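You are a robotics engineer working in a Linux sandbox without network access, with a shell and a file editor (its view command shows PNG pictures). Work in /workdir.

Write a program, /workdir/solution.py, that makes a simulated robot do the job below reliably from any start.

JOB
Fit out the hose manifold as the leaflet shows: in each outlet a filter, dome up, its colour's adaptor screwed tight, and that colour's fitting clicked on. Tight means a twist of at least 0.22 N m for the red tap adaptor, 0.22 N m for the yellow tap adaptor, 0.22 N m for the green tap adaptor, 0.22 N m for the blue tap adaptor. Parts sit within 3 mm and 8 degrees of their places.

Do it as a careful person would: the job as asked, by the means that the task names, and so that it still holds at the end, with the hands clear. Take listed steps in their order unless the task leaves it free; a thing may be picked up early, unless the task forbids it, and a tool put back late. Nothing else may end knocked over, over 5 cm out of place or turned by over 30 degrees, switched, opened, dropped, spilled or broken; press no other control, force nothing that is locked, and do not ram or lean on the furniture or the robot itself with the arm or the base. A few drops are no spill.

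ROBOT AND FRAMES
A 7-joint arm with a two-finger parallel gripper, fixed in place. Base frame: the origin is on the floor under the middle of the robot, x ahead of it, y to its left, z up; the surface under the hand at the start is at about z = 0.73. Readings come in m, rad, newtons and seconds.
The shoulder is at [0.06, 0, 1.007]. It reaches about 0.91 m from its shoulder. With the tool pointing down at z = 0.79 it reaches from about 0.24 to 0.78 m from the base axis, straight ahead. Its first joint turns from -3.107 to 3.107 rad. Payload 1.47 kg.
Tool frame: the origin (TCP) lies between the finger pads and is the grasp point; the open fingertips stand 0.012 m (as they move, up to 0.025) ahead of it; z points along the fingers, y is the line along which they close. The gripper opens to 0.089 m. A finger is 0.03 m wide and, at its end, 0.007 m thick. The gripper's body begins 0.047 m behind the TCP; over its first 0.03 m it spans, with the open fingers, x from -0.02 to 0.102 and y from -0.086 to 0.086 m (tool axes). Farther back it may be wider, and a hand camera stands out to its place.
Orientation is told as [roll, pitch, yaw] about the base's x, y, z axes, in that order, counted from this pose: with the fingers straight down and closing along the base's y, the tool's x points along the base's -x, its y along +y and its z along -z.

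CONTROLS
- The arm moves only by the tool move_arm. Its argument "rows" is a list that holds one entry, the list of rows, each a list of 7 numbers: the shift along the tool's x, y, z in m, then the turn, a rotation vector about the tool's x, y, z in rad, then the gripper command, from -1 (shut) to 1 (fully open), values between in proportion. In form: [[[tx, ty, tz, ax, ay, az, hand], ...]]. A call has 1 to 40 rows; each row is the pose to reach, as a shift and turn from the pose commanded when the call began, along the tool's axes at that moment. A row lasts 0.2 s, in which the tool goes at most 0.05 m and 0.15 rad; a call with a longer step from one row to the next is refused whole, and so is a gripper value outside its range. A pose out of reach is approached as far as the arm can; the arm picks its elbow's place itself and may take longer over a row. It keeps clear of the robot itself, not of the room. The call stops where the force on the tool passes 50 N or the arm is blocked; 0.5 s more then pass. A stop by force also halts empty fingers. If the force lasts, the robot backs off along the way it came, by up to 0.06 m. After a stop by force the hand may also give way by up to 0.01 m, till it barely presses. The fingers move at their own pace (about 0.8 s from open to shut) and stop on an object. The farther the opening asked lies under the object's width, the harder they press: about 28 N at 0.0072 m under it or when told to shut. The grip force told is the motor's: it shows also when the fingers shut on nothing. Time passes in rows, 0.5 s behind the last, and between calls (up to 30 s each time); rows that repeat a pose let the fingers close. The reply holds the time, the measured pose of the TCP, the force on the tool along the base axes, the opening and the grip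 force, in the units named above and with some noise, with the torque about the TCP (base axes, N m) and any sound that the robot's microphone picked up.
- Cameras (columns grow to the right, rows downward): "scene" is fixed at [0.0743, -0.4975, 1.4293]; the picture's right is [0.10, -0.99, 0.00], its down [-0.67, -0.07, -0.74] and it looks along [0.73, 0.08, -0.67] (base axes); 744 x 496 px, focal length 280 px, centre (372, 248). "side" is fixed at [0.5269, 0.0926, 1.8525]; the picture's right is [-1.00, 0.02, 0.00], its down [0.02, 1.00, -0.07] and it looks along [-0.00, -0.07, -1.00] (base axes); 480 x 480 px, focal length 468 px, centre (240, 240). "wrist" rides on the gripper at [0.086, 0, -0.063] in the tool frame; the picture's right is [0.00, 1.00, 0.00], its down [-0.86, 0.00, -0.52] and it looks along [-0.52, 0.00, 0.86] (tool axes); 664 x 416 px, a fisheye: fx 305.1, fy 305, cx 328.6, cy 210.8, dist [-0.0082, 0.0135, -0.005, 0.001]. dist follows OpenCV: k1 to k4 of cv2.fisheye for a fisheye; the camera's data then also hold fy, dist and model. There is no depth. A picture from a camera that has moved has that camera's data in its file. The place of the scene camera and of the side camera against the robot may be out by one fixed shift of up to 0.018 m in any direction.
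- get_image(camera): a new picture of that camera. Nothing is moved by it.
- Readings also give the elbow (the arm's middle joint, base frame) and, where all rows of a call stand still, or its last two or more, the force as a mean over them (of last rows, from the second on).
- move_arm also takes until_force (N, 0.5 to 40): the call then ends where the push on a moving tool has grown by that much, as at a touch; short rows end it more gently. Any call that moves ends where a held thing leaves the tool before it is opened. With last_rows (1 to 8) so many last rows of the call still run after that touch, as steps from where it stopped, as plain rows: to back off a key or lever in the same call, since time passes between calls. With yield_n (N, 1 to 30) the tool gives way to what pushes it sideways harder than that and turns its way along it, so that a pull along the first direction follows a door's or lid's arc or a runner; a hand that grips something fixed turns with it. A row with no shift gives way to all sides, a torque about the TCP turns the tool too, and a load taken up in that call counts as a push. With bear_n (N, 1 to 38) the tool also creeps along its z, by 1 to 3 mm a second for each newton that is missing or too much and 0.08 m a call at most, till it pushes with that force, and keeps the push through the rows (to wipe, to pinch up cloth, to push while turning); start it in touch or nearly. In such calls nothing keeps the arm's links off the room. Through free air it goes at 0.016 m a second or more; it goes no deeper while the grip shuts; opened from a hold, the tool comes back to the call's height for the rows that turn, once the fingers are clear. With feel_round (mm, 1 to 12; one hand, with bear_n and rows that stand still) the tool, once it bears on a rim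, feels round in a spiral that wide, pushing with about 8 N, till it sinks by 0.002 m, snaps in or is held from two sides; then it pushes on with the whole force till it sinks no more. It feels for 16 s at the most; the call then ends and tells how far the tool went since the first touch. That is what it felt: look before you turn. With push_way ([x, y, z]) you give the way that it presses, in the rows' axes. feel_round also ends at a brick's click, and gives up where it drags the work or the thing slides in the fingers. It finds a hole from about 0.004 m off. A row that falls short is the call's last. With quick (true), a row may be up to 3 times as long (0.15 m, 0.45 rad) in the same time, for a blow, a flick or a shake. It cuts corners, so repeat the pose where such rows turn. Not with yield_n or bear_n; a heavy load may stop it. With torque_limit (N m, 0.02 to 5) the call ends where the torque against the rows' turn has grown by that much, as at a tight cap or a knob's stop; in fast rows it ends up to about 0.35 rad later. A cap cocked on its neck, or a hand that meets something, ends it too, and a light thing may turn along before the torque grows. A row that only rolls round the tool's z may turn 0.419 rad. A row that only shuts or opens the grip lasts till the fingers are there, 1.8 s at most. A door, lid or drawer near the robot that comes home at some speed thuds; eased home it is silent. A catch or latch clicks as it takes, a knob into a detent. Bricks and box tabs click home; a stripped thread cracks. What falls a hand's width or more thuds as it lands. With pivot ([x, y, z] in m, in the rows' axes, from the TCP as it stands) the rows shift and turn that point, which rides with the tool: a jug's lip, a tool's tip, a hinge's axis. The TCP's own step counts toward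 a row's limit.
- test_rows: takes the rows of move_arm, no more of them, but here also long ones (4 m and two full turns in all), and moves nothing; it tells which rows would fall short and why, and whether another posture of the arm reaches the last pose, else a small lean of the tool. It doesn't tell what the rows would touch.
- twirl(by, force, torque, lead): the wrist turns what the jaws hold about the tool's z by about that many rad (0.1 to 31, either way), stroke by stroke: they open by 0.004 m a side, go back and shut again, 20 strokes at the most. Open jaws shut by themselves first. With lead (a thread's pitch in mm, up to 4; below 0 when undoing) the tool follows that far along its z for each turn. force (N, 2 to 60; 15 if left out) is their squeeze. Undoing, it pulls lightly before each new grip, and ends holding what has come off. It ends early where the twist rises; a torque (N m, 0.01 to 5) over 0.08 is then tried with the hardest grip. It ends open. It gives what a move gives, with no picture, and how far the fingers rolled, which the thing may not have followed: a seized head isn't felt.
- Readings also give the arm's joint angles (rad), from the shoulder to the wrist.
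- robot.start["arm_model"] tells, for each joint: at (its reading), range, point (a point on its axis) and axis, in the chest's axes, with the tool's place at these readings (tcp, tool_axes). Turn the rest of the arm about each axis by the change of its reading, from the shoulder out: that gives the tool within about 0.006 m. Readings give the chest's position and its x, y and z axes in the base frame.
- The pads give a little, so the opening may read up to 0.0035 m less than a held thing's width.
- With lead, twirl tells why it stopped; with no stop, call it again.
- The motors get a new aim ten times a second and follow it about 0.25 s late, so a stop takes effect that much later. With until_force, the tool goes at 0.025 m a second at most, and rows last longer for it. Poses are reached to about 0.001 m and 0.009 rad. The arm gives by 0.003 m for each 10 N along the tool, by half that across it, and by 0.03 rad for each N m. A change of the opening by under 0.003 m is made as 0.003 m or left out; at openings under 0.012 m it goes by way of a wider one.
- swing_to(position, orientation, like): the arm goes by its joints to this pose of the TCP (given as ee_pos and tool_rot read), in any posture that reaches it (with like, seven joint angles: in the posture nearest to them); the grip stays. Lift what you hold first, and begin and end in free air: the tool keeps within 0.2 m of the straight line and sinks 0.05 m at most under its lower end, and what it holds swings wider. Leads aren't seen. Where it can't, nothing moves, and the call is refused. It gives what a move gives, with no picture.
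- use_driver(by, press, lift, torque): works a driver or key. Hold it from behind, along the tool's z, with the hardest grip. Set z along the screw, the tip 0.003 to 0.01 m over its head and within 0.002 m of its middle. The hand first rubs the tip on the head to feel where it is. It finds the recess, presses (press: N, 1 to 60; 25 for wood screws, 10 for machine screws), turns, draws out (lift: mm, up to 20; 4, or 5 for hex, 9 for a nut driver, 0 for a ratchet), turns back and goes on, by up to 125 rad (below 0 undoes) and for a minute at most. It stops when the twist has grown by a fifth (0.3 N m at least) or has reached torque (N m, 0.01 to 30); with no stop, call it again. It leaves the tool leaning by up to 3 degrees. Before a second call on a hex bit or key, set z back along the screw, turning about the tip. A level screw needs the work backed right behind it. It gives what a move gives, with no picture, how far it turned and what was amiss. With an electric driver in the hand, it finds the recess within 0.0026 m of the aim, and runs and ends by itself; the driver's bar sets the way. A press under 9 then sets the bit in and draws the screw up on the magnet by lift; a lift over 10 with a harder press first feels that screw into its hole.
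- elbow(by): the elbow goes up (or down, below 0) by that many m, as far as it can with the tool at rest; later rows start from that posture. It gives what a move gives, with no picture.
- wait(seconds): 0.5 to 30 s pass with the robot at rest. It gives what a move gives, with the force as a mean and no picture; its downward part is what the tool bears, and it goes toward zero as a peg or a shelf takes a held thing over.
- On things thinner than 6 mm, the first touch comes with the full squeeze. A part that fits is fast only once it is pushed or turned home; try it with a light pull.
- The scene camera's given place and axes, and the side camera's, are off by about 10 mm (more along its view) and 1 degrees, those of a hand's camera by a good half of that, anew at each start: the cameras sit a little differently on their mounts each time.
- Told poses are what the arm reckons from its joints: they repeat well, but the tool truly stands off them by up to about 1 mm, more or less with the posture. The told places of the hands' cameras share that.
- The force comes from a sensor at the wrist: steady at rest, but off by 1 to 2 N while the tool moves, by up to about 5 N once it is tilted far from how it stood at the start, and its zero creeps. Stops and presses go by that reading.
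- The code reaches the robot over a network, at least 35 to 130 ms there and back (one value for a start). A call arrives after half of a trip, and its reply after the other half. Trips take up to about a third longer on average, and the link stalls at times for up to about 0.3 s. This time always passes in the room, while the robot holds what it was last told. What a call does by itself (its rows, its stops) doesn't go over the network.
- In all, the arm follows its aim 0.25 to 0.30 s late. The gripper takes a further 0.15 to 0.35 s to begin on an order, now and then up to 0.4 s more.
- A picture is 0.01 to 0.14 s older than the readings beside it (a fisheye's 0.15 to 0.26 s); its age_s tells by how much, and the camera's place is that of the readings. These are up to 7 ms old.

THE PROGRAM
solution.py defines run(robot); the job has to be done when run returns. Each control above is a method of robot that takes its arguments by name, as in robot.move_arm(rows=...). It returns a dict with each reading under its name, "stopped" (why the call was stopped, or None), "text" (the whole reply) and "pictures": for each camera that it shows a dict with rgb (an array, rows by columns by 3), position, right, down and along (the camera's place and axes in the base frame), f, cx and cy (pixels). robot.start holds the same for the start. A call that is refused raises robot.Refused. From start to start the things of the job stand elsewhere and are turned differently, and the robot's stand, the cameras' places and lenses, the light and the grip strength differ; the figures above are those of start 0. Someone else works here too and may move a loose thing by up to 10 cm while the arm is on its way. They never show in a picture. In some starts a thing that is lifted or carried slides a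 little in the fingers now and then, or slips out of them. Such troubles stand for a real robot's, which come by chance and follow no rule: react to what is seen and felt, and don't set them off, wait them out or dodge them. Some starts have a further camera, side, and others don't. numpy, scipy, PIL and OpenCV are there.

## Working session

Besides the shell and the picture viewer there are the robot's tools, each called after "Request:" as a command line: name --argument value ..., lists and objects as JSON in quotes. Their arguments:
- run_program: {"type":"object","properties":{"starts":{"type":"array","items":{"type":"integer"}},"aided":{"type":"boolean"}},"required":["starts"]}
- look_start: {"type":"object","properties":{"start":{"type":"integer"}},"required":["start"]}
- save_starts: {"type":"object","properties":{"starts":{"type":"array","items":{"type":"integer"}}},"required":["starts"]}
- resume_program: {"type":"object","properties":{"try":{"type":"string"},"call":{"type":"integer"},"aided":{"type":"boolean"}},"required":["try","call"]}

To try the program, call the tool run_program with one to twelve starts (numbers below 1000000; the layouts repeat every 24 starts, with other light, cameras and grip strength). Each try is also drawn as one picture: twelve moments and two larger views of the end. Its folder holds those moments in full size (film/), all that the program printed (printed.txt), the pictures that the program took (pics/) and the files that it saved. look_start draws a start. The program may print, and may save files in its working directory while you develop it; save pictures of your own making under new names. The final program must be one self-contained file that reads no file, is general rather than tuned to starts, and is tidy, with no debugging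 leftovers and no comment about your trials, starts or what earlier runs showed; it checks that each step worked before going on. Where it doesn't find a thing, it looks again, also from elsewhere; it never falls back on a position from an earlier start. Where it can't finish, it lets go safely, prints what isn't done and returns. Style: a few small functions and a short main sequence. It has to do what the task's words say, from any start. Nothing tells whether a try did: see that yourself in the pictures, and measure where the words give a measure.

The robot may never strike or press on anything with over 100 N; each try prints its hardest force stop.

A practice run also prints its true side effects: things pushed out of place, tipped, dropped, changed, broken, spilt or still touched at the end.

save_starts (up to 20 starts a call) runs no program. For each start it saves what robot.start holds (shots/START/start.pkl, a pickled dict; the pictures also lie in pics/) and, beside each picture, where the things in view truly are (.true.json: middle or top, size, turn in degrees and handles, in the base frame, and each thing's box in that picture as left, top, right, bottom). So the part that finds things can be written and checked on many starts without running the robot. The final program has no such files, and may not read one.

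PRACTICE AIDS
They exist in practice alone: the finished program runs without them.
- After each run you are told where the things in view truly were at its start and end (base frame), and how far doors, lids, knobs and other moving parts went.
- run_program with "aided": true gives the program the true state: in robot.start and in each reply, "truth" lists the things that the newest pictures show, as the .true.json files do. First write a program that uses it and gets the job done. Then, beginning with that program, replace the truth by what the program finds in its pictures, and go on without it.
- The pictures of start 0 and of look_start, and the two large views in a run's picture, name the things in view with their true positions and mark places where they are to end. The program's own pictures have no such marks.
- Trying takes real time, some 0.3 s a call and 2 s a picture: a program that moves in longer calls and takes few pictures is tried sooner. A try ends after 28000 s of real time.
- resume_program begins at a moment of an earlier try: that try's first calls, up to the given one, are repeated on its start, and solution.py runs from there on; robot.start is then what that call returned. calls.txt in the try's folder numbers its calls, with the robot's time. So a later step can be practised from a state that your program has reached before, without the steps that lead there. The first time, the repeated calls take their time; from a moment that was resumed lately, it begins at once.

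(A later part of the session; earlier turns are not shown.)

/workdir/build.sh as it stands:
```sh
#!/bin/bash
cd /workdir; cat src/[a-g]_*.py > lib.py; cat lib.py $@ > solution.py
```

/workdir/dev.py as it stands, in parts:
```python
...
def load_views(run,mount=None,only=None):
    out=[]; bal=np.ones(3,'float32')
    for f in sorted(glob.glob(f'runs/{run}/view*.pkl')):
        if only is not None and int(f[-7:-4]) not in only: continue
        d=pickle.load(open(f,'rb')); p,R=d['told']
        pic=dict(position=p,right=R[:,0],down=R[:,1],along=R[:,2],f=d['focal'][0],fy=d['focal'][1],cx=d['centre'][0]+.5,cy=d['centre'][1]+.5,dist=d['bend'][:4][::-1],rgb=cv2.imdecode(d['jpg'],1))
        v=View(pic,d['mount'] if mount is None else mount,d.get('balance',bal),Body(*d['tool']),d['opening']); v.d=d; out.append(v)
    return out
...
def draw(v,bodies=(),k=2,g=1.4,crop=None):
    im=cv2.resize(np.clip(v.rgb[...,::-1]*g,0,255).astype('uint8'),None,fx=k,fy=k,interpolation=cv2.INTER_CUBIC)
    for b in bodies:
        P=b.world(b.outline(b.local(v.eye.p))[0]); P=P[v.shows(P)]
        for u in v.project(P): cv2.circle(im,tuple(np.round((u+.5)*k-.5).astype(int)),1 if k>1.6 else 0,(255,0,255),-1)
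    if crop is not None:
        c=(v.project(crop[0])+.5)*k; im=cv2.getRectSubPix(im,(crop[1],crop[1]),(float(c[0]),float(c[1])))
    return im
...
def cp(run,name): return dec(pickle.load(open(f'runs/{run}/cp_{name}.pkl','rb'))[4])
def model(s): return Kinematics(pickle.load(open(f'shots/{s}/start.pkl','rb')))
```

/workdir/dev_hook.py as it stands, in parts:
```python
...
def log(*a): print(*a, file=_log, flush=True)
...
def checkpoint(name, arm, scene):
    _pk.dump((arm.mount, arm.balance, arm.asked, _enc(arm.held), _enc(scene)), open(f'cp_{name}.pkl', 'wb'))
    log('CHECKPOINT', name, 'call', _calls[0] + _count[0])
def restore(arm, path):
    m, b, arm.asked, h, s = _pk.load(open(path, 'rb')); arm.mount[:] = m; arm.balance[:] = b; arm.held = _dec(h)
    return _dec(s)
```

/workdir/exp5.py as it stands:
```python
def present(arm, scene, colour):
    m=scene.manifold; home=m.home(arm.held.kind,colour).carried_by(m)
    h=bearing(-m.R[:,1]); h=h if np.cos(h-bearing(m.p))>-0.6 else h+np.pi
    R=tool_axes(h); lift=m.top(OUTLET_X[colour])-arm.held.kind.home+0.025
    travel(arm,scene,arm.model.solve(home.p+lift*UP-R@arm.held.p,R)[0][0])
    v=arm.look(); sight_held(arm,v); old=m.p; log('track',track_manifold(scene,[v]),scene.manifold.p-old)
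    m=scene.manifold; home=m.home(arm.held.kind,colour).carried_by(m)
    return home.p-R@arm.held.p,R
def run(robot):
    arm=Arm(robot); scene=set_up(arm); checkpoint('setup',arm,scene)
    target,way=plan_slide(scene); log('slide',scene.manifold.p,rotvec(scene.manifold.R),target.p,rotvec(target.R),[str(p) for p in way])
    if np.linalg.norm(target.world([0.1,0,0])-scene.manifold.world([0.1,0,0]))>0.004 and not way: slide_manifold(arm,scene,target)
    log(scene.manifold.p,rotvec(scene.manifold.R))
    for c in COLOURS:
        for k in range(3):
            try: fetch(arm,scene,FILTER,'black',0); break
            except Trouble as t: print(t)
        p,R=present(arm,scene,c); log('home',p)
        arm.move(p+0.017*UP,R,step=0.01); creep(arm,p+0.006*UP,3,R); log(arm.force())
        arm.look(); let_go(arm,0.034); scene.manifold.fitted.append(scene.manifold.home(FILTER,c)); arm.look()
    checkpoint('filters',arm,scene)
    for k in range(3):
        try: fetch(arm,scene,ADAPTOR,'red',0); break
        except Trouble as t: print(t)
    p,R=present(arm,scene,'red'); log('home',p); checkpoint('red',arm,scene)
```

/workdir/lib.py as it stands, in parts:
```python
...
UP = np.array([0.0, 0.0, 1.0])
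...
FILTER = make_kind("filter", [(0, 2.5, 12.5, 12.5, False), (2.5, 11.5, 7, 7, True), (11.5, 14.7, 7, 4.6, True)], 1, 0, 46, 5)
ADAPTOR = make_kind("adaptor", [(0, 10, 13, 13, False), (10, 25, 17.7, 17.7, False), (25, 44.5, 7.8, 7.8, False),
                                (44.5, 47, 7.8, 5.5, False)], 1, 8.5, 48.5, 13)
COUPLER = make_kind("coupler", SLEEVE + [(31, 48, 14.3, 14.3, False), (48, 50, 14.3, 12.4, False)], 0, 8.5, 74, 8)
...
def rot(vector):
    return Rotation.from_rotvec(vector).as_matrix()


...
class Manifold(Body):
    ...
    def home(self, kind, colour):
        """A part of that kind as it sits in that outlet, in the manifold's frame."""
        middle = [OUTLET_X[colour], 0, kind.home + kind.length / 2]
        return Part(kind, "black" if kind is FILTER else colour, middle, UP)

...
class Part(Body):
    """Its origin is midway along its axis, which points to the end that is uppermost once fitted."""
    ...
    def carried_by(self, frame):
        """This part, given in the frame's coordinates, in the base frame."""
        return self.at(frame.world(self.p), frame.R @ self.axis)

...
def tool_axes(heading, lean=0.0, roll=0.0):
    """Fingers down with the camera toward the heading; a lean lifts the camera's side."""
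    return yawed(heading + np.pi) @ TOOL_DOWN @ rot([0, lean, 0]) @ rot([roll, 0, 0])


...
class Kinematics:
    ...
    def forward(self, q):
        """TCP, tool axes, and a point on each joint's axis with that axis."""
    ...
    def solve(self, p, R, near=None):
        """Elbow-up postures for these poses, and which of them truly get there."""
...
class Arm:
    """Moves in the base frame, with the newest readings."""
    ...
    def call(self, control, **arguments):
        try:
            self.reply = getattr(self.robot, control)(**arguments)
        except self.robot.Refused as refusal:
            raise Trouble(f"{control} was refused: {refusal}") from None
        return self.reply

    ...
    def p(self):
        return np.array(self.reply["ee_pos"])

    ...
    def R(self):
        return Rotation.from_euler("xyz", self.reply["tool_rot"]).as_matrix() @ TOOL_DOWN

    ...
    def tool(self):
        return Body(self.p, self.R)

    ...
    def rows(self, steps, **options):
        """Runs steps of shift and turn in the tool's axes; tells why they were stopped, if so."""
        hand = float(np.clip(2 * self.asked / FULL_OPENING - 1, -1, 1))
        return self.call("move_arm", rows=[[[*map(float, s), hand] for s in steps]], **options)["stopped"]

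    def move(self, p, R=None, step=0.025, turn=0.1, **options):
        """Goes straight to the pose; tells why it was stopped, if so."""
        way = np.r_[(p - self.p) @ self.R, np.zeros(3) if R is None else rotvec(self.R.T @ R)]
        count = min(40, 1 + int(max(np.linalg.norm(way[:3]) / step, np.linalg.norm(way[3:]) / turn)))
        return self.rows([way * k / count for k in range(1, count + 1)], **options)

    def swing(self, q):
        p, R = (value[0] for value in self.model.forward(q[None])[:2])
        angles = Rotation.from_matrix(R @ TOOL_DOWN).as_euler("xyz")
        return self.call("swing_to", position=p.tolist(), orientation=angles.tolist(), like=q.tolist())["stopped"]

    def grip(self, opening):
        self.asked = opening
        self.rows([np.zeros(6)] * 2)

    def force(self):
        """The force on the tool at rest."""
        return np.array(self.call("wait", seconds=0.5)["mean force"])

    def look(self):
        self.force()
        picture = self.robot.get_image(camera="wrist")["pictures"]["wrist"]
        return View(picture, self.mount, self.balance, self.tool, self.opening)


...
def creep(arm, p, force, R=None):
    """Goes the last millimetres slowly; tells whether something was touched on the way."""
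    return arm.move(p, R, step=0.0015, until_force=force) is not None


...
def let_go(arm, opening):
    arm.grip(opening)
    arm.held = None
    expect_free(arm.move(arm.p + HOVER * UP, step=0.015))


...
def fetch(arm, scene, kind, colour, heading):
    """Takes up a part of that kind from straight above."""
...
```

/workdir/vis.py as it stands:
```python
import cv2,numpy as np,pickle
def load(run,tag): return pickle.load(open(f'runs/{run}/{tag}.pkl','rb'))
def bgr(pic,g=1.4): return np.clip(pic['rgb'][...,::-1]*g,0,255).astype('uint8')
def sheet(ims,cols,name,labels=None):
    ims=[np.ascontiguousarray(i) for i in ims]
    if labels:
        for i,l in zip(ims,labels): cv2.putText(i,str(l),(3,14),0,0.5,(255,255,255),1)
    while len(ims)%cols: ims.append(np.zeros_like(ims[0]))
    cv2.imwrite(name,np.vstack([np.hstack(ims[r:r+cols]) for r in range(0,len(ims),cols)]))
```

View /workdir/runs/008_start0/film.png

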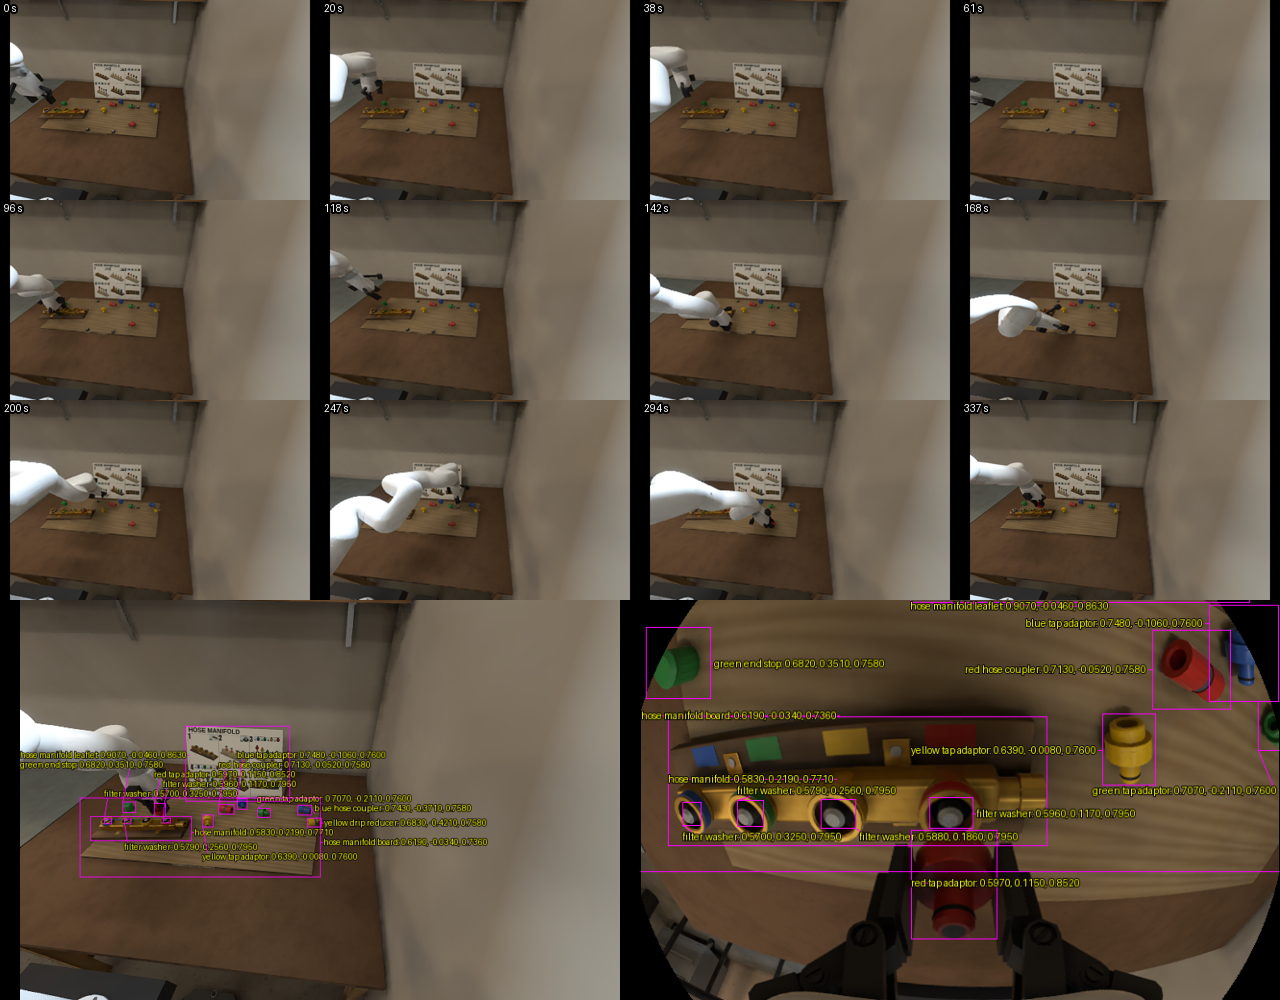

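```bash
cd /workdir && python3 - <<'EOF'
s=open('exp5.py').read(); s=s[:s.index('def run')]
open('exp6.py','w').write(s+'''
def run(robot):
    arm=Arm(robot); scene=restore(arm,'/workdir/runs/008_start0/cp_red.pkl')
    m=scene.manifold; home=m.home(ADAPTOR,'red').carried_by(m); R=arm.R; p=home.p-R@arm.held.p; log(p)
    arm.move(p+0.014*UP,R,step=0.01); creep(arm,p,4,R); print(arm.reply['text']); log(arm.force()); arm.look()
    arm.rows([np.zeros(6)]*3,bear_n=8,feel_round=3); print(arm.reply['text']); log(arm.force()); arm.look()
    for k in range(4):
        r=arm.call('twirl',by=20,force=20,torque=0.3,lead=1.8); print(r['text']); log(r['joint angles']); arm.look()
        if k==0: print(list(r))
        if r['stopped'] or 'twist' in r['text']: break
''')
EOF
./build.sh dev_hook.py exp6.py
```

```text
(no output)
```

Request:
resume_program --try "008_start0" --call 219

```text
start 0: the program ran to its end; ended at 453 s after 15 calls; force stops 0; side effects: none; picture: runs/009_start0/film.png
truly, at the start (base frame, m): hose manifold middle [0.583, 0.274, 0.771], turned 96.0 degrees; filter washer middle [0.748, 0.1, 0.749], turned 78.0 degrees; filter washer middle [0.714, -0.26, 0.749], turned 167.0 degrees; filter washer middle [0.472, 0.029, 0.749], turned -48.0 degrees; filter washer middle [0.475, -0.149, 0.749], turned -144.0 degrees; red tap adaptor middle [0.536, -0.259, 0.76], turned -165.0 degrees; red hose coupler middle [0.713, -0.051, 0.758], turned -164.0 degrees; yellow tap adaptor middle [0.639, -0.008, 0.76], turned 117.0 degrees; yellow drip reducer middle [0.683, -0.421, 0.758], turned -157.0 degrees; green tap adaptor middle [0.707, -0.211, 0.76], turned 174.0 degrees; green end stop middle [0.682, 0.351, 0.758],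 turned 119.0 degrees; blue tap adaptor middle [0.748, -0.106, 0.76], turned 119.0 degrees; blue hose coupler middle [0.743, -0.371, 0.758], turned -144.0 degrees; hose manifold board middle [0.619, -0.034, 0.736], turned -89.0 degrees
truly, at the end (base frame, m): hose manifold middle [0.581, 0.219, 0.771], turned 96.0 degrees; filter washer middle [0.577, 0.257, 0.795], turned 41.0 degrees; filter washer middle [0.569, 0.325, 0.795], turned -124.0 degrees; filter washer middle [0.593, 0.117, 0.795], turned -44.0 degrees; filter washer middle [0.585, 0.186, 0.795], turned -139.0 degrees; red tap adaptor middle [0.592, 0.117, 0.814], turned -110.0 degrees; red hose coupler middle [0.713, -0.052, 0.758], turned -164.0 degrees; yellow tap adaptor middle [0.639, -0.008, 0.76], turned 117.0 degrees; yellow drip reducer middle [0.683, -0.421, 0.758], turned -157.0 degrees; green tap adaptor middle [0.707, -0.211, 0.76], turned 174.0 degrees; green end stop middle [0.682, 0.351, 0.758], turned 119.0 degrees; blue tap adaptor middle [0.748, -0.106, 0.76], turned 119.0 degrees; blue hose coupler middle [0.743, -0.371, 0.758], turned -144.0 degrees; hose manifold board middle [0.619, -0.034, 0.736], turned -89.0 degrees; hose manifold leaflet middle [0.907, -0.046, 0.863], turned -89.0 degrees
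t: 341.1
ee_pos: [0.5964, 0.1162, 0.8338]
tool_rot: [-0.003, 0.0, -3.018]
ft_force: [-0.4, -0.1, -0.1]
wrist_torque: [0.05, -0.04, -0.02]
gripper_width: 0.0351
finger_force: 28.0
joint angles: [0.208, 0.419, 0.005, 1.888, 0.002, 0.834, 0.087]
elbow: [0.224, 0.0348, 1.2531]
joints allow a turn about the tool's z of: [3.665, -3.84]
chest position: [-0.0001, 0.0001, 1.0069]
chest axes: [[1.0, 0.0, 0.0], [0.0, 1.0, 0.0], [0.0, 0.0, 1.0]]
stopped in row 8: the force on the tool changed by as much as was asked; the commanded pose now lies on the row's line, as far along as the tool got
t: 360.2
ee_pos: [0.5926, 0.1161, 0.8334]
tool_rot: [-0.004, 0.003, -3.049]
ft_force: [-0.3, 0.4, 0.3]
mean force: [-0.17, -0.97, 7.05]
wrist_torque: [0.0, -0.01, 0.02]
gripper_width: 0.0351
finger_force: 27.4
joint angles: [0.209, 0.407, 0.003, 1.909, 0.002, 0.822, 0.12]
elbow: [0.22, 0.034, 1.2551]
joints allow a turn about the tool's z of: [3.491, -3.84]
the tool went since the first touch: [-0.004, -0.0002, -0.0002]
chest position: [-0.0001, 0.0001, 1.0069]
chest axes: [[1.0, -0.0001, 0.0], [0.0001, 1.0, 0.0], [0.0, 0.0, 1.0]]
stopped in row 3: it sank and bears again, or is held from two sides; the commanded pose is now the measured one
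t: 429.2
ee_pos: [0.5921, 0.1153, 0.8285]
tool_rot: [0.002, -0.009, 0.089]
ft_force: [-0.2, -0.4, -0.5]
mean force: [-0.23, -0.22, -0.42]
wrist_torque: [0.06, -0.03, 0.0]
gripper_width: 0.0533
finger_force: 0.1
joint angles: [0.66, 0.459, -0.489, 1.915, 0.288, 0.829, 3.07]
elbow: [0.2101, 0.0851, 1.249]
chest position: [-0.0001, 0.0001, 1.0069]
chest axes: [[1.0, 0.0, 0.0], [0.0, 1.0, 0.0], [0.0, 0.0, 1.0]]
fingers rolled: 18.85
strokes: 7
['stopped', 'text', 't', 'ee_pos', 'tool_rot', 'ft_force', 'mean force', 'wrist_torque', 'gripper_width', 'finger_force', 'joint angles', 'elbow', 'chest position', 'chest axes', 'fingers rolled', 'strokes', 'pictures']
t: 451.9
ee_pos: [0.5915, 0.1162, 0.829]
tool_rot: [0.0, 0.0, 2.993]
ft_force: [-0.2, -0.3, -0.3]
mean force: [-0.21, -0.12, -0.26]
wrist_torque: [0.02, -0.03, 0.0]
gripper_width: 0.0525
finger_force: 0.1
joint angles: [0.213, 0.414, 0.003, 1.913, -0.002, 0.815, 0.365]
elbow: [0.222, 0.0352, 1.2538]
chest position: [-0.0001, 0.0001, 1.0069]
chest axes: [[1.0, 0.0, 0.0], [0.0, 1.0, 0.0], [0.0, 0.0, 1.0]]
fingers rolled: 0.175
strokes: 2
stopped: the twist at the wrist rose to the torque asked for
```

```bash
cd /workdir && python3 - <<'EOF'
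s=open('exp5.py').read(); s=s[:s.index('def run')]
open('exp6.py','w').write(s+'''
def short(r): return {k:r[k] for k in r if k not in ('text','pictures','chest axes','chest position','elbow','joint angles','ft_force','tool_rot','joints allow a turn about the tool\\'s z of')}
def screw(arm,scene,c,p,R):
    arm.move(p+0.014*UP,R,step=0.01); creep(arm,p,4,R); log('touch',arm.p-p)
    r=arm.call('twirl',by=28,force=20,torque=0.3,lead=1.8); log(short(r),arm.p-p)
    scene.manifold.fitted.append(scene.manifold.home(ADAPTOR,c))
def run(robot):
    arm=Arm(robot); scene=restore(arm,'/workdir/runs/008_start0/cp_red.pkl')
    m=scene.manifold; home=m.home(ADAPTOR,'red').carried_by(m); R=arm.R; p=home.p-R@arm.held.p; log(p)
    screw(arm,scene,'red',p,R); let_go(arm,0.056); arm.look()
    fetch(arm,scene,COUPLER,'red',0); p,R=present(arm,scene,'red'); log('home',p); checkpoint('coupler',arm,scene)
    arm.move(p+0.026*UP,R,step=0.01); creep(arm,p-0.003*UP,4,R); log('touch',arm.p-p,arm.force()); arm.look()
    for k in range(8):
        arm.rows([[0,0,0.0015,0,0,0]]*1); log(short(arm.reply)); f=arm.force(); log(arm.p-p,f)
        if f[2]>28: break
    arm.look()
    for k in range(9):
        arm.rows([[0,0,-0.0015,0,0,0]]*1); f=arm.force(); log(arm.p-p,f)
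        if f[2]<-4: break
    arm.look(); let_go(arm,0.052); arm.look(); scene.manifold.fitted.append(scene.manifold.home(COUPLER,'red'))
    fetch(arm,scene,ADAPTOR,'yellow',0); p,R=present(arm,scene,'yellow'); screw(arm,scene,'yellow',p,R); arm.look()
    for t in (0.3,0.38,0.5):
        r=arm.call('twirl',by=1,force=20,torque=t,lead=1.8); log(t,short(r)); arm.look()
''')
EOF
./build.sh dev_hook.py exp6.py
```

```text
(no output)
```

Request:
resume_program --try "008_start0" --call 219

```text
start 0: the program crashed; ended at 600 s after 141 calls; force stops 0; side effects: mf adaptor yellow is still touched; picture: runs/010_start0/film.png
truly, at the start (base frame, m): hose manifold middle [0.583, 0.274, 0.771], turned 96.0 degrees; filter washer middle [0.748, 0.1, 0.749], turned 78.0 degrees; filter washer middle [0.714, -0.26, 0.749], turned 167.0 degrees; filter washer middle [0.472, 0.029, 0.749], turned -48.0 degrees; filter washer middle [0.475, -0.149, 0.749], turned -144.0 degrees; red tap adaptor middle [0.536, -0.259, 0.76], turned -165.0 degrees; red hose coupler middle [0.713, -0.051, 0.758], turned -164.0 degrees; yellow tap adaptor middle [0.639, -0.008, 0.76], turned 117.0 degrees; yellow drip reducer middle [0.683, -0.421, 0.758], turned -157.0 degrees; green tap adaptor middle [0.707, -0.211, 0.76], turned 174.0 degrees; green end stop middle [0.682, 0.351, 0.758], turned 119.0 degrees; blue tap adaptor middle [0.748, -0.106, 0.76], turned 119.0 degrees; blue hose coupler middle [0.743, -0.371, 0.758], turned -144.0 degrees; hose manifold board middle [0.619, -0.034, 0.736], turned -89.0 degrees
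truly, at the end (base frame, m): hose manifold middle [0.583, 0.219, 0.771], turned 97.0 degrees; filter washer middle [0.579, 0.257, 0.795], turned 41.0 degrees; filter washer middle [0.57, 0.325, 0.795], turned -124.0 degrees; filter washer middle [0.588, 0.186, 0.795], turned -138.0 degrees; red tap adaptor middle [0.596, 0.117, 0.815], turned -103.0 degrees; red hose coupler middle [0.596, 0.117, 0.844], turned 75.0 degrees; yellow tap adaptor middle [0.607, -0.012, 0.881], turned 116.0 degrees; yellow drip reducer middle [0.683, -0.421, 0.758], turned -157.0 degrees; green tap adaptor middle [0.707, -0.211, 0.76], turned 174.0 degrees; green end stop middle [0.683, 0.351, 0.758], turned 119.0 degrees; blue tap adaptor middle [0.748, -0.106, 0.76], turned 119.0 degrees; blue hose coupler middle [0.744, -0.371, 0.758], turned -144.0 degrees; hose manifold board middle [0.619, -0.034, 0.736], turned -89.0 degrees; hose manifold leaflet middle [0.907, -0.046, 0.863], turned -89.0 degrees
Traceback (most recent call last):
  File "solution.py", line 1374, in run
    fetch(arm,scene,ADAPTOR,'yellow',0); p,R=present(arm,scene,'yellow'); screw(arm,scene,'yellow',p,R); arm.look()
    ~~~~~^^^^^^^^^^^^^^^^^^^^^^^^^^^^^^
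  File "solution.py", line 1276, in fetch
    relay(arm, scene, part)
    ~~~~~^^^^^^^^^^^^^^^^^^
  File "solution.py", line 1266, in relay
    put_down(arm, scene, landing, grasp.opening + 0.008)
    ~~~~~~~~^^^^^^^^^^^^^^^^^^^^^^^^^^^^^^^^^^^^^^^^^^^^
  File "solution.py", line 1251, in put_down
    travel(arm, scene, landing.q)
    ~~~~~~^^^^^^^^^^^^^^^^^^^^^^^
  File "solution.py", line 1049, in travel
    expect_free(arm.swing(stop))
                ~~~~~~~~~^^^^^^
  File "solution.py", line 415, in swing
    return self.call("swing_to", position=p.tolist(), orientation=angles.tolist(), like=q.tolist())["stopped"]
           ~~~~~~~~~^^^^^^^^^^^^^^^^^^^^^^^^^^^^^^^^^^^^^^^^^^^^^^^^^^^^^^^^^^^^^^^^^^^^^^^^^^^^^^^
  File "solution.py", line 1333, in _logged_call
    r = _call(self, control, **a)
  File "solution.py", line 378, in call
    raise Trouble(f"{control} was refused: {refusal}") from None
<run_path>.Trouble: swing_to was refused: it found no way there; nothing moved
```

```bash
cd /workdir/runs/010_start0; grep -vE "^[0-9]+ (swing_to|move_arm)" log.txt | cut -c1-330
```

```text
[0.5963 0.1159 0.8287]
touch [0.0002 0.0008 0.0064]
3 twirl  {'by': 28, 'force': 20, 'torque': 0.3, 'lead': 1.8} t 407.0 [0.5967 0.1158 0.8311] w 0.0525 F [-0.2 -0.3 -0.2] g 0.1  
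{'stopped': None, 't': 407.0, 'ee_pos': [0.5967, 0.1158, 0.8311], 'mean force': [-0.26, -0.14, -0.16], 'wrist_torque': [0.05, -0.03, 0.01], 'gripper_width': 0.0525, 'finger_force': 0.1, 'fingers rolled': 19.024, 'strokes': 7} [ 0.0004 -0.0001  0.0024]
relay red coupler [ 0.7135 -0.0522  0.7561] [-0.1325 -0.9893 -0.0602] tool z [ 0.008   0.0597 -0.9982] -> [ 0.659  -0.1141  0.7578] [-0.5   -0.866  0.   ] [ 0.  0. -1.]
held [0.0123 0.     0.0153] [ 1.     -0.     -0.0008] -> [ 0.0128 -0.0001  0.0143] [1.     0.0053 0.0007] 0.72 0.87 4
relay red coupler [ 0.6589 -0.1146  0.7565] [-0.501  -0.8641 -0.0477] tool z [ 0.4641  0.8006 -0.3789] -> [ 0.659  -0.1141  0.767 ] [0. 0. 1.] [-0.2113 -0.366  -0.9063]
held [-0.0074  0.      0.0133] [-0.4246 -0.     -0.9054] -> [-0.0073  0.0003  0.0137] [-0.4358 -0.0017 -0.9   ] 0.78 0.86 8
held [0.     0.     0.0084] [-0.002 -0.    -1.   ] -> [-0.0004  0.      0.0087] [ 0.0072 -0.0002 -1.    ] 0.76 0.85 12
track True [ 0.      0.0005 -0.    ]
home [0.5969 0.1164 0.8499]
CHECKPOINT coupler call 75
touch [-0.0002 -0.0003  0.0029] [-0.21 -0.19  0.  ]
{'stopped': None, 't': 532.7, 'ee_pos': [0.5968, 0.1162, 0.8528], 'wrist_torque': [0.01, 0.04, 0.01], 'gripper_width': 0.0317, 'finger_force': 27.7}
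[-0.0001 -0.0002  0.0029] [-0.47 -0.13  2.18]
{'stopped': None, 't': 534.7, 'ee_pos': [0.5969, 0.1162, 0.8528], 'wrist_torque': [0.02, 0.06, 0.01], 'gripper_width': 0.0317, 'finger_force': 28.0}
[-0.     -0.0001  0.0028] [-2.03 -0.46  5.57]
{'stopped': None, 't': 536.7, 'ee_pos': [0.5968, 0.1165, 0.8527], 'wrist_torque': [-0.03, 0.12, 0.02], 'gripper_width': 0.0317, 'finger_force': 28.2}
[-0.      0.0002  0.0028] [-2.91 -0.88  7.31]
{'stopped': None, 't': 539.0, 'ee_pos': [0.5968, 0.1166, 0.8527], 'wrist_torque': [0.02, 0.12, 0.02], 'gripper_width': 0.0317, 'finger_force': 28.0}
[-0.      0.0004  0.0028] [-2.77 -1.12  9.82]
{'stopped': None, 't': 540.9, 'ee_pos': [0.597, 0.1168, 0.8527], 'wrist_torque': [0.02, 0.14, 0.02], 'gripper_width': 0.0317, 'finger_force': 27.1}
[0.0001 0.0004 0.0028] [-3.47 -1.33 11.46]
{'stopped': None, 't': 542.9, 'ee_pos': [0.5971, 0.1168, 0.8526], 'wrist_torque': [0.01, 0.18, 0.01], 'gripper_width': 0.0317, 'finger_force': 28.0}
[0.0002 0.0004 0.0027] [-5.27 -1.8  14.78]
{'stopped': None, 't': 544.9, 'ee_pos': [0.5972, 0.1168, 0.8526], 'wrist_torque': [0.04, 0.2, 0.01], 'gripper_width': 0.0317, 'finger_force': 27.8}
[0.0004 0.0003 0.0027] [-6.21 -0.95 16.37]
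{'stopped': None, 't': 547.0, 'ee_pos': [0.5974, 0.1168, 0.8524], 'wrist_torque': [0.0, 0.2, 0.01], 'gripper_width': 0.0317, 'finger_force': 27.6}
[0.0005 0.0004 0.0025] [-8.   -2.43 19.58]
[0.0009 0.0005 0.0023] [-6.49 -2.11 16.62]
[0.001  0.0005 0.0023] [-5.55 -1.86 14.9 ]
[0.001  0.0006 0.0024] [-3.8  -1.43 11.59]
[0.001  0.0006 0.0024] [-2.87 -1.23  9.89]
[0.0009 0.0005 0.0025] [-1.2   0.14  6.52]
[0.0009 0.0005 0.0025] [-0.17 -0.63  4.83]
[-0.      0.0005  0.0025] [ 0.52 -0.3   2.19]
[-0.      0.0005  0.0026] [ 0.33 -0.32  0.18]
[0.0001 0.0003 0.0044] [ 0.09 -0.31 -0.57]
relay yellow adaptor [ 0.6386 -0.0088  0.7588] [-0.8997 -0.4364  0.0067] tool z [ 0.3748  0.1818 -0.9091] -> [0.659  0.0059 0.7655] [ 0. -0.  1.] [ 0.      0.9063 -0.4226]
```

```bash
cd /workdir; tail -12 runs/010_start0/log.txt | cut -c1-200; grep swing runs/010_start0/log.txt | head -30 | awk '{print $1,$4}' | tr '\n' ';'; cat > t7.py <<'EOF'
from dev import *
V=load_views('010_start0'); M=model(0); print(M.low,M.high)
for v in V[-3:]: print(v.d['q'],v.tool.p,v.tool.R[:,2])
R=tool_axes(np.pi/2,1.134); print(R[:,2])
q,ok=M.solve(np.array([0.659,0.0059-0.017,0.7655+0.07]),R); print(q,ok)
q0=V[-1].d['q']; Q=np.linspace(q0,q[0],11); p,RR,pts,_=M.forward(Q); print(np.c_[p,RR[:,:,2],pts[:,5,2]])
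EOF
python3 t7.py
```

```text
124 swing_to   t 575.9 [0.5842 0.1129 0.9433] w 0.0889 F [-0.2 -0.3 -0.6] g 0.0  
125 swing_to   t 578.0 [ 0.5919 -0.0347  0.8798] w 0.0889 F [ 0.1  0.7 -0.1] g 0.1  
126 swing_to   t 579.0 [ 0.6041 -0.0359  0.8492] w 0.0889 F [0.3 0.6 0.1] g 0.0  
129 swing_to   t 582.3 [ 0.6369 -0.0083  0.8594] w 0.0889 F [ 0.   0.1 -0.3] g 0.1  
relay yellow adaptor [ 0.6386 -0.0088  0.7588] [-0.8997 -0.4364  0.0067] tool z [ 0.3748  0.1818 -0.9091] -> [0.659  0.0059 0.7655] [ 0. -0.  1.] [ 0.      0.9063 -0.4226]
132 swing_to   t 589.5 [ 0.6253 -0.0158  0.833 ] w 0.0889 F [ 0.1  0.4 -0.2] g 0.1  
133 move_arm 2  t 591.1 [ 0.6255 -0.0157  0.8331] w 0.0489 F [ 0.   0.3 -0.2] g 0.2  
136 move_arm 2  t 593.5 [ 0.6295 -0.0129  0.8088] w 0.0489 F [ 0.   0.4 -0.1] g 0.1  
137 move_arm 8 {'until_force': 8} t 595.8 [ 0.6348 -0.0113  0.7739] w 0.0489 F [ 0.   0.4 -0.3] g 0.0  
138 move_arm 2  t 597.2 [ 0.6345 -0.0113  0.7736] w 0.0356 F [ 0.   0.3 -0.3] g 27.4  
139 move_arm 4  t 598.9 [ 0.6257 -0.0154  0.833 ] w 0.0356 F [-0.1  0.4 -0.4] g 27.4  
140 swing_to   t 600.0 [ 0.6018 -0.0147  0.8934] w 0.0356 F [ 0.2  0.5 -0.6] g 27.7  
9 420.1;10 423.3;11 424.2;14 428.4;17 433.8;25 444.5;33 459.0;36 463.4;39 468.4;40 472.6;41 473.8;49 484.6;50 487.6;51 488.8;59 501.7;62 506.1;65 511.9;73 522.3;124 575.9;125 578.0;126 579.0;129 582.3;132 589.5;140 600.0;[-3.0543 -2.0246 -3.0543 -0.0524 -3.0543 -1.6581 -3.0543] [3.0543 2.0595 3.0543 3.1591 3.0543 3.1067 3.0543]
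[-0.159  0.239  0.065  2.239  1.038  0.36  -1.093] [ 0.6037 -0.0356  0.8491] [ 0.463   0.2734 -0.8431]
[-0.005  0.377 -0.009  1.916  0.005  0.7   -0.003] [ 0.6369 -0.0083  0.8596] [ 0.1494 -0.002  -0.9888]
[-0.103  0.33   0.066  2.162  0.6    0.321  2.103] [ 0.6255 -0.0157  0.8331] [ 0.3742  0.1817 -0.9094]
[ 0.      0.9061 -0.423 ]
[[-0.4441  0.9371  0.1101  1.3105  0.9309  1.5228 -2.2974]] [ True]
[[ 0.6257 -0.0156  0.8332  0.3748  0.1828 -0.9089  1.0415]
 [ 0.6314 -0.0141  0.8215  0.3152  0.2554 -0.914   1.039 ]
 [ 0.6366 -0.0117  0.8123  0.2606  0.3336 -0.906   1.0357]
 [ 0.6415 -0.0088  0.8058  0.2116  0.4154 -0.8847  1.0316]
 [ 0.646  -0.0058  0.8021  0.1682  0.4984 -0.8505  1.0269]
 [ 0.6502 -0.0032  0.8012  0.1304  0.5804 -0.8038  1.0215]
 [ 0.6539 -0.0014  0.8031  0.0977  0.6592 -0.7456  1.0154]
 [ 0.6569 -0.0009  0.8077  0.0693  0.7328 -0.6769  1.0088]
 [ 0.659  -0.0022  0.8148  0.0444  0.7995 -0.599   1.0016]
 [ 0.6598 -0.0055  0.8242  0.0217  0.8576 -0.5138  0.9939]
 [ 0.659  -0.0111  0.8355  0.      0.9061 -0.423   0.9858]]
```

```bash
cd /workdir; tail -3 runs/010_start0/calls.txt; head -2 runs/010_start0/calls.txt;  grep -c . runs/010_start0/calls.txt; python3 - <<'EOF'
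s=open('exp5.py').read(); s=s[:s.index('def run')]
open('exp6.py','w').write(s+'''
def short(r): return {k:r[k] for k in r if k not in ('text','pictures','chest axes','chest position','elbow','joint angles','tool_rot','joints allow a turn about the tool\\'s z of')}
def run(robot):
    arm=Arm(robot); scene=restore(arm,'/workdir/runs/010_start0/cp_coupler.pkl')
    m=scene.manifold; home=m.home(COUPLER,'red').carried_by(m); R=arm.R; p=home.p-R@arm.held.p; log(p)
    arm.move(p+0.022*UP,R,step=0.01); creep(arm,p-0.003*UP,3,R); log('touch',arm.p-p,arm.force())
    for n in (20,28,36):
        arm.rows([np.zeros(6)]*12,bear_n=n); log(n,short(arm.reply),arm.p-p); arm.look()
        if 'click' in arm.reply['text']: break
    log(arm.reply['text'])
    arm.move(arm.p+0.012*UP,step=0.001,until_force=30); log(short(arm.reply),arm.p-p,arm.force())
    arm.grip(0.052); arm.held=None; arm.move(arm.p+0.1*UP); arm.look()
    R=tool_axes(2.1+0.45+np.pi*0-0.0,-0.43)
    R=rot([0,0,0.451])@tool_axes(np.pi,-0.43); q0=arm.model.solve([0.6018,-0.0147,0.8934],R)[0][0]; log(q0)
    q1=arm.model.solve([0.635,-0.011,0.8955],tool_axes(np.pi/2,1.134))[0][0]; log(q1)
    arm.swing(q0); log(arm.q)
    try: arm.swing(q1); log('direct ok')
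    except Trouble as t:
        log(t)
        for q in np.linspace(arm.q,q1,7)[1:]:
            try: arm.swing(q); log(q,arm.q)
            except Trouble as t: log(q,t)
''')
EOF
./build.sh dev_hook.py exp6.py
```

```text
357 597.2 s move_arm
358 598.9 s move_arm
359 600.0 s swing_to
1 4.5 s swing_to
2 5.7 s wait
359
```

Request:
resume_program --try "010_start0" --call 294

```text
start 0: the program ran to its end; ended at 562 s after 20 calls; force stops 0; side effects: none; picture: runs/011_start0/film.png
truly, at the start (base frame, m): hose manifold middle [0.583, 0.274, 0.771], turned 96.0 degrees; filter washer middle [0.748, 0.1, 0.749], turned 78.0 degrees; filter washer middle [0.714, -0.26, 0.749], turned 167.0 degrees; filter washer middle [0.472, 0.029, 0.749], turned -48.0 degrees; filter washer middle [0.475, -0.149, 0.749], turned -144.0 degrees; red tap adaptor middle [0.536, -0.259, 0.76], turned -165.0 degrees; red hose coupler middle [0.713, -0.051, 0.758], turned -164.0 degrees; yellow tap adaptor middle [0.639, -0.008, 0.76], turned 117.0 degrees; yellow drip reducer middle [0.683, -0.421, 0.758], turned -157.0 degrees; green tap adaptor middle [0.707, -0.211, 0.76], turned 174.0 degrees; green end stop middle [0.682, 0.351, 0.758], turned 119.0 degrees; blue tap adaptor middle [0.748, -0.106, 0.76], turned 119.0 degrees; blue hose coupler middle [0.743, -0.371, 0.758], turned -144.0 degrees; hose manifold board middle [0.619, -0.034, 0.736], turned -89.0 degrees
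truly, at the end (base frame, m): hose manifold middle [0.584, 0.219, 0.771], turned 97.0 degrees; filter washer middle [0.579, 0.257, 0.795], turned 41.0 degrees; filter washer middle [0.571, 0.325, 0.795], turned -123.0 degrees; filter washer middle [0.589, 0.186, 0.795], turned -138.0 degrees; red tap adaptor middle [0.597, 0.117, 0.815], turned -104.0 degrees; red hose coupler middle [0.597, 0.117, 0.844], turned 75.0 degrees; yellow tap adaptor middle [0.639, -0.008, 0.76], turned 117.0 degrees; yellow drip reducer middle [0.683, -0.421, 0.758], turned -157.0 degrees; green tap adaptor middle [0.707, -0.211, 0.76], turned 174.0 degrees; green end stop middle [0.683, 0.351, 0.758], turned 119.0 degrees; blue tap adaptor middle [0.748, -0.106, 0.76], turned 119.0 degrees; blue hose coupler middle [0.744, -0.371, 0.758], turned -144.0 degrees; hose manifold board middle [0.619, -0.034, 0.736], turned -89.0 degrees; hose manifold leaflet middle [0.907, -0.046, 0.863], turned -89.0 degrees
```

```bash
cd /workdir/runs/011_start0; grep -vE "^[0-9]+ (swing_to|move_arm)" log.txt | cut -c1-400
```

```text
[0.5969 0.1164 0.8499]
touch [-0.     -0.0003  0.0028] [-0.28 -0.23 -0.19]
20 {'stopped': None, 't': 532.9, 'ee_pos': [0.598, 0.1166, 0.8511], 'ft_force': [-9.5, -2.3, 20.4], 'mean force': [-9.18, -2.2, 17.67], 'wrist_torque': [-0.04, 0.19, 0.01], 'gripper_width': 0.0317, 'finger_force': 27.6} [0.0011 0.0002 0.0012]
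28 {'stopped': None, 't': 537.2, 'ee_pos': [0.6009, 0.1169, 0.8417], 'ft_force': [-9.0, -2.4, 28.1], 'mean force': [-7.73, -1.93, 24.22], 'wrist_torque': [-0.1, 0.28, 0.03], 'gripper_width': 0.0317, 'finger_force': 27.9, 'heard': 'snap'} [ 0.004   0.0005 -0.0082]
36 {'stopped': None, 't': 541.6, 'ee_pos': [0.6012, 0.1169, 0.8417], 'ft_force': [-12.5, -2.3, 35.2], 'mean force': [-12.55, -2.22, 35.05], 'wrist_torque': [-0.07, 0.4, 0.0], 'gripper_width': 0.0317, 'finger_force': 27.5} [ 0.0043  0.0005 -0.0082]
t: 542.8
ee_pos: [0.6013, 0.1169, 0.8417]
tool_rot: [-0.001, 0.013, -3.019]
ft_force: [-12.4, -2.1, 35.0]
mean force: [-12.45, -2.21, 35.15]
wrist_torque: [-0.1, 0.38, 0.0]
gripper_width: 0.0317
finger_force: 28.0
joint angles: [0.209, 0.417, 0.002, 1.871, 0.0, 0.843, 0.089]
elbow: [0.2229, 0.0351, 1.2541]
chest position: [-0.0009, -0.0003, 1.007]
chest axes: [[1.0, 0.0, 0.001], [0.0, 1.0, 0.0002], [-0.001, -0.0002, 1.0]]
{'stopped': None, 't': 546.2, 'ee_pos': [0.6014, 0.1169, 0.8417], 'ft_force': [-2.4, -0.1, 16.6], 'wrist_torque': [-0.02, 0.06, 0.01], 'gripper_width': 0.0317, 'finger_force': 28.0} [ 0.0045  0.0005 -0.0082] [-2.49 -0.1  16.61]
[-0.0841  0.1358  0.0251  2.2341  0.4925  0.4378  2.2175]
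[-0.4531  0.7516  0.0893  1.4558  0.9467  1.566  -2.2796]
[-0.047  0.136 -0.014  2.232  0.503  0.442  2.213]
direct ok
```

```bash
cd /workdir; cat > t7.py <<'EOF'
from dev import *
ims=[]
def held(run,k,kind,col,p,ax):
    v=load_views(run,only=[k])[0]; h=Part(kind,col,p,ax); part=h.carried_by(v.tool)
    ims.append(draw(v,[part],k=2,g=2.0,crop=(part.p,400)))
held('008_start0',24,FILTER,'black',[0.0002,0,0.0232],[0,0,-1])
held('008_start0',48,ADAPTOR,'red',[0.0023,0.0002,0.0181],[0.9002,0.0055,-0.4354])
held('008_start0',52,ADAPTOR,'red',[0.0004,0,0.0138],[0,0,-1])
held('008_start0',52,ADAPTOR,'red',[0.0002,0,0.0144],[0.0746,0,-1])
held('010_start0',4,COUPLER,'red',[0.0128,0,0.0143],[1,0,0])
held('010_start0',8,COUPLER,'red',[-0.0073,0.0003,0.0137],[-0.4358,0,-0.9])
held('010_start0',12,COUPLER,'red',[0,0,0.0084],[0,0,-1])
v=load_views('008_start0',only=[26])[0]; sc=cp('008_start0','filters'); p=sc.manifold.home(FILTER,'red').carried_by(sc.manifold); ims.append(draw(v,[p],k=3,g=2,crop=(p.p,400)))
sheet(ims,4,'v/a.png')
EOF
python3 t7.py
```

```text
(no output)
```

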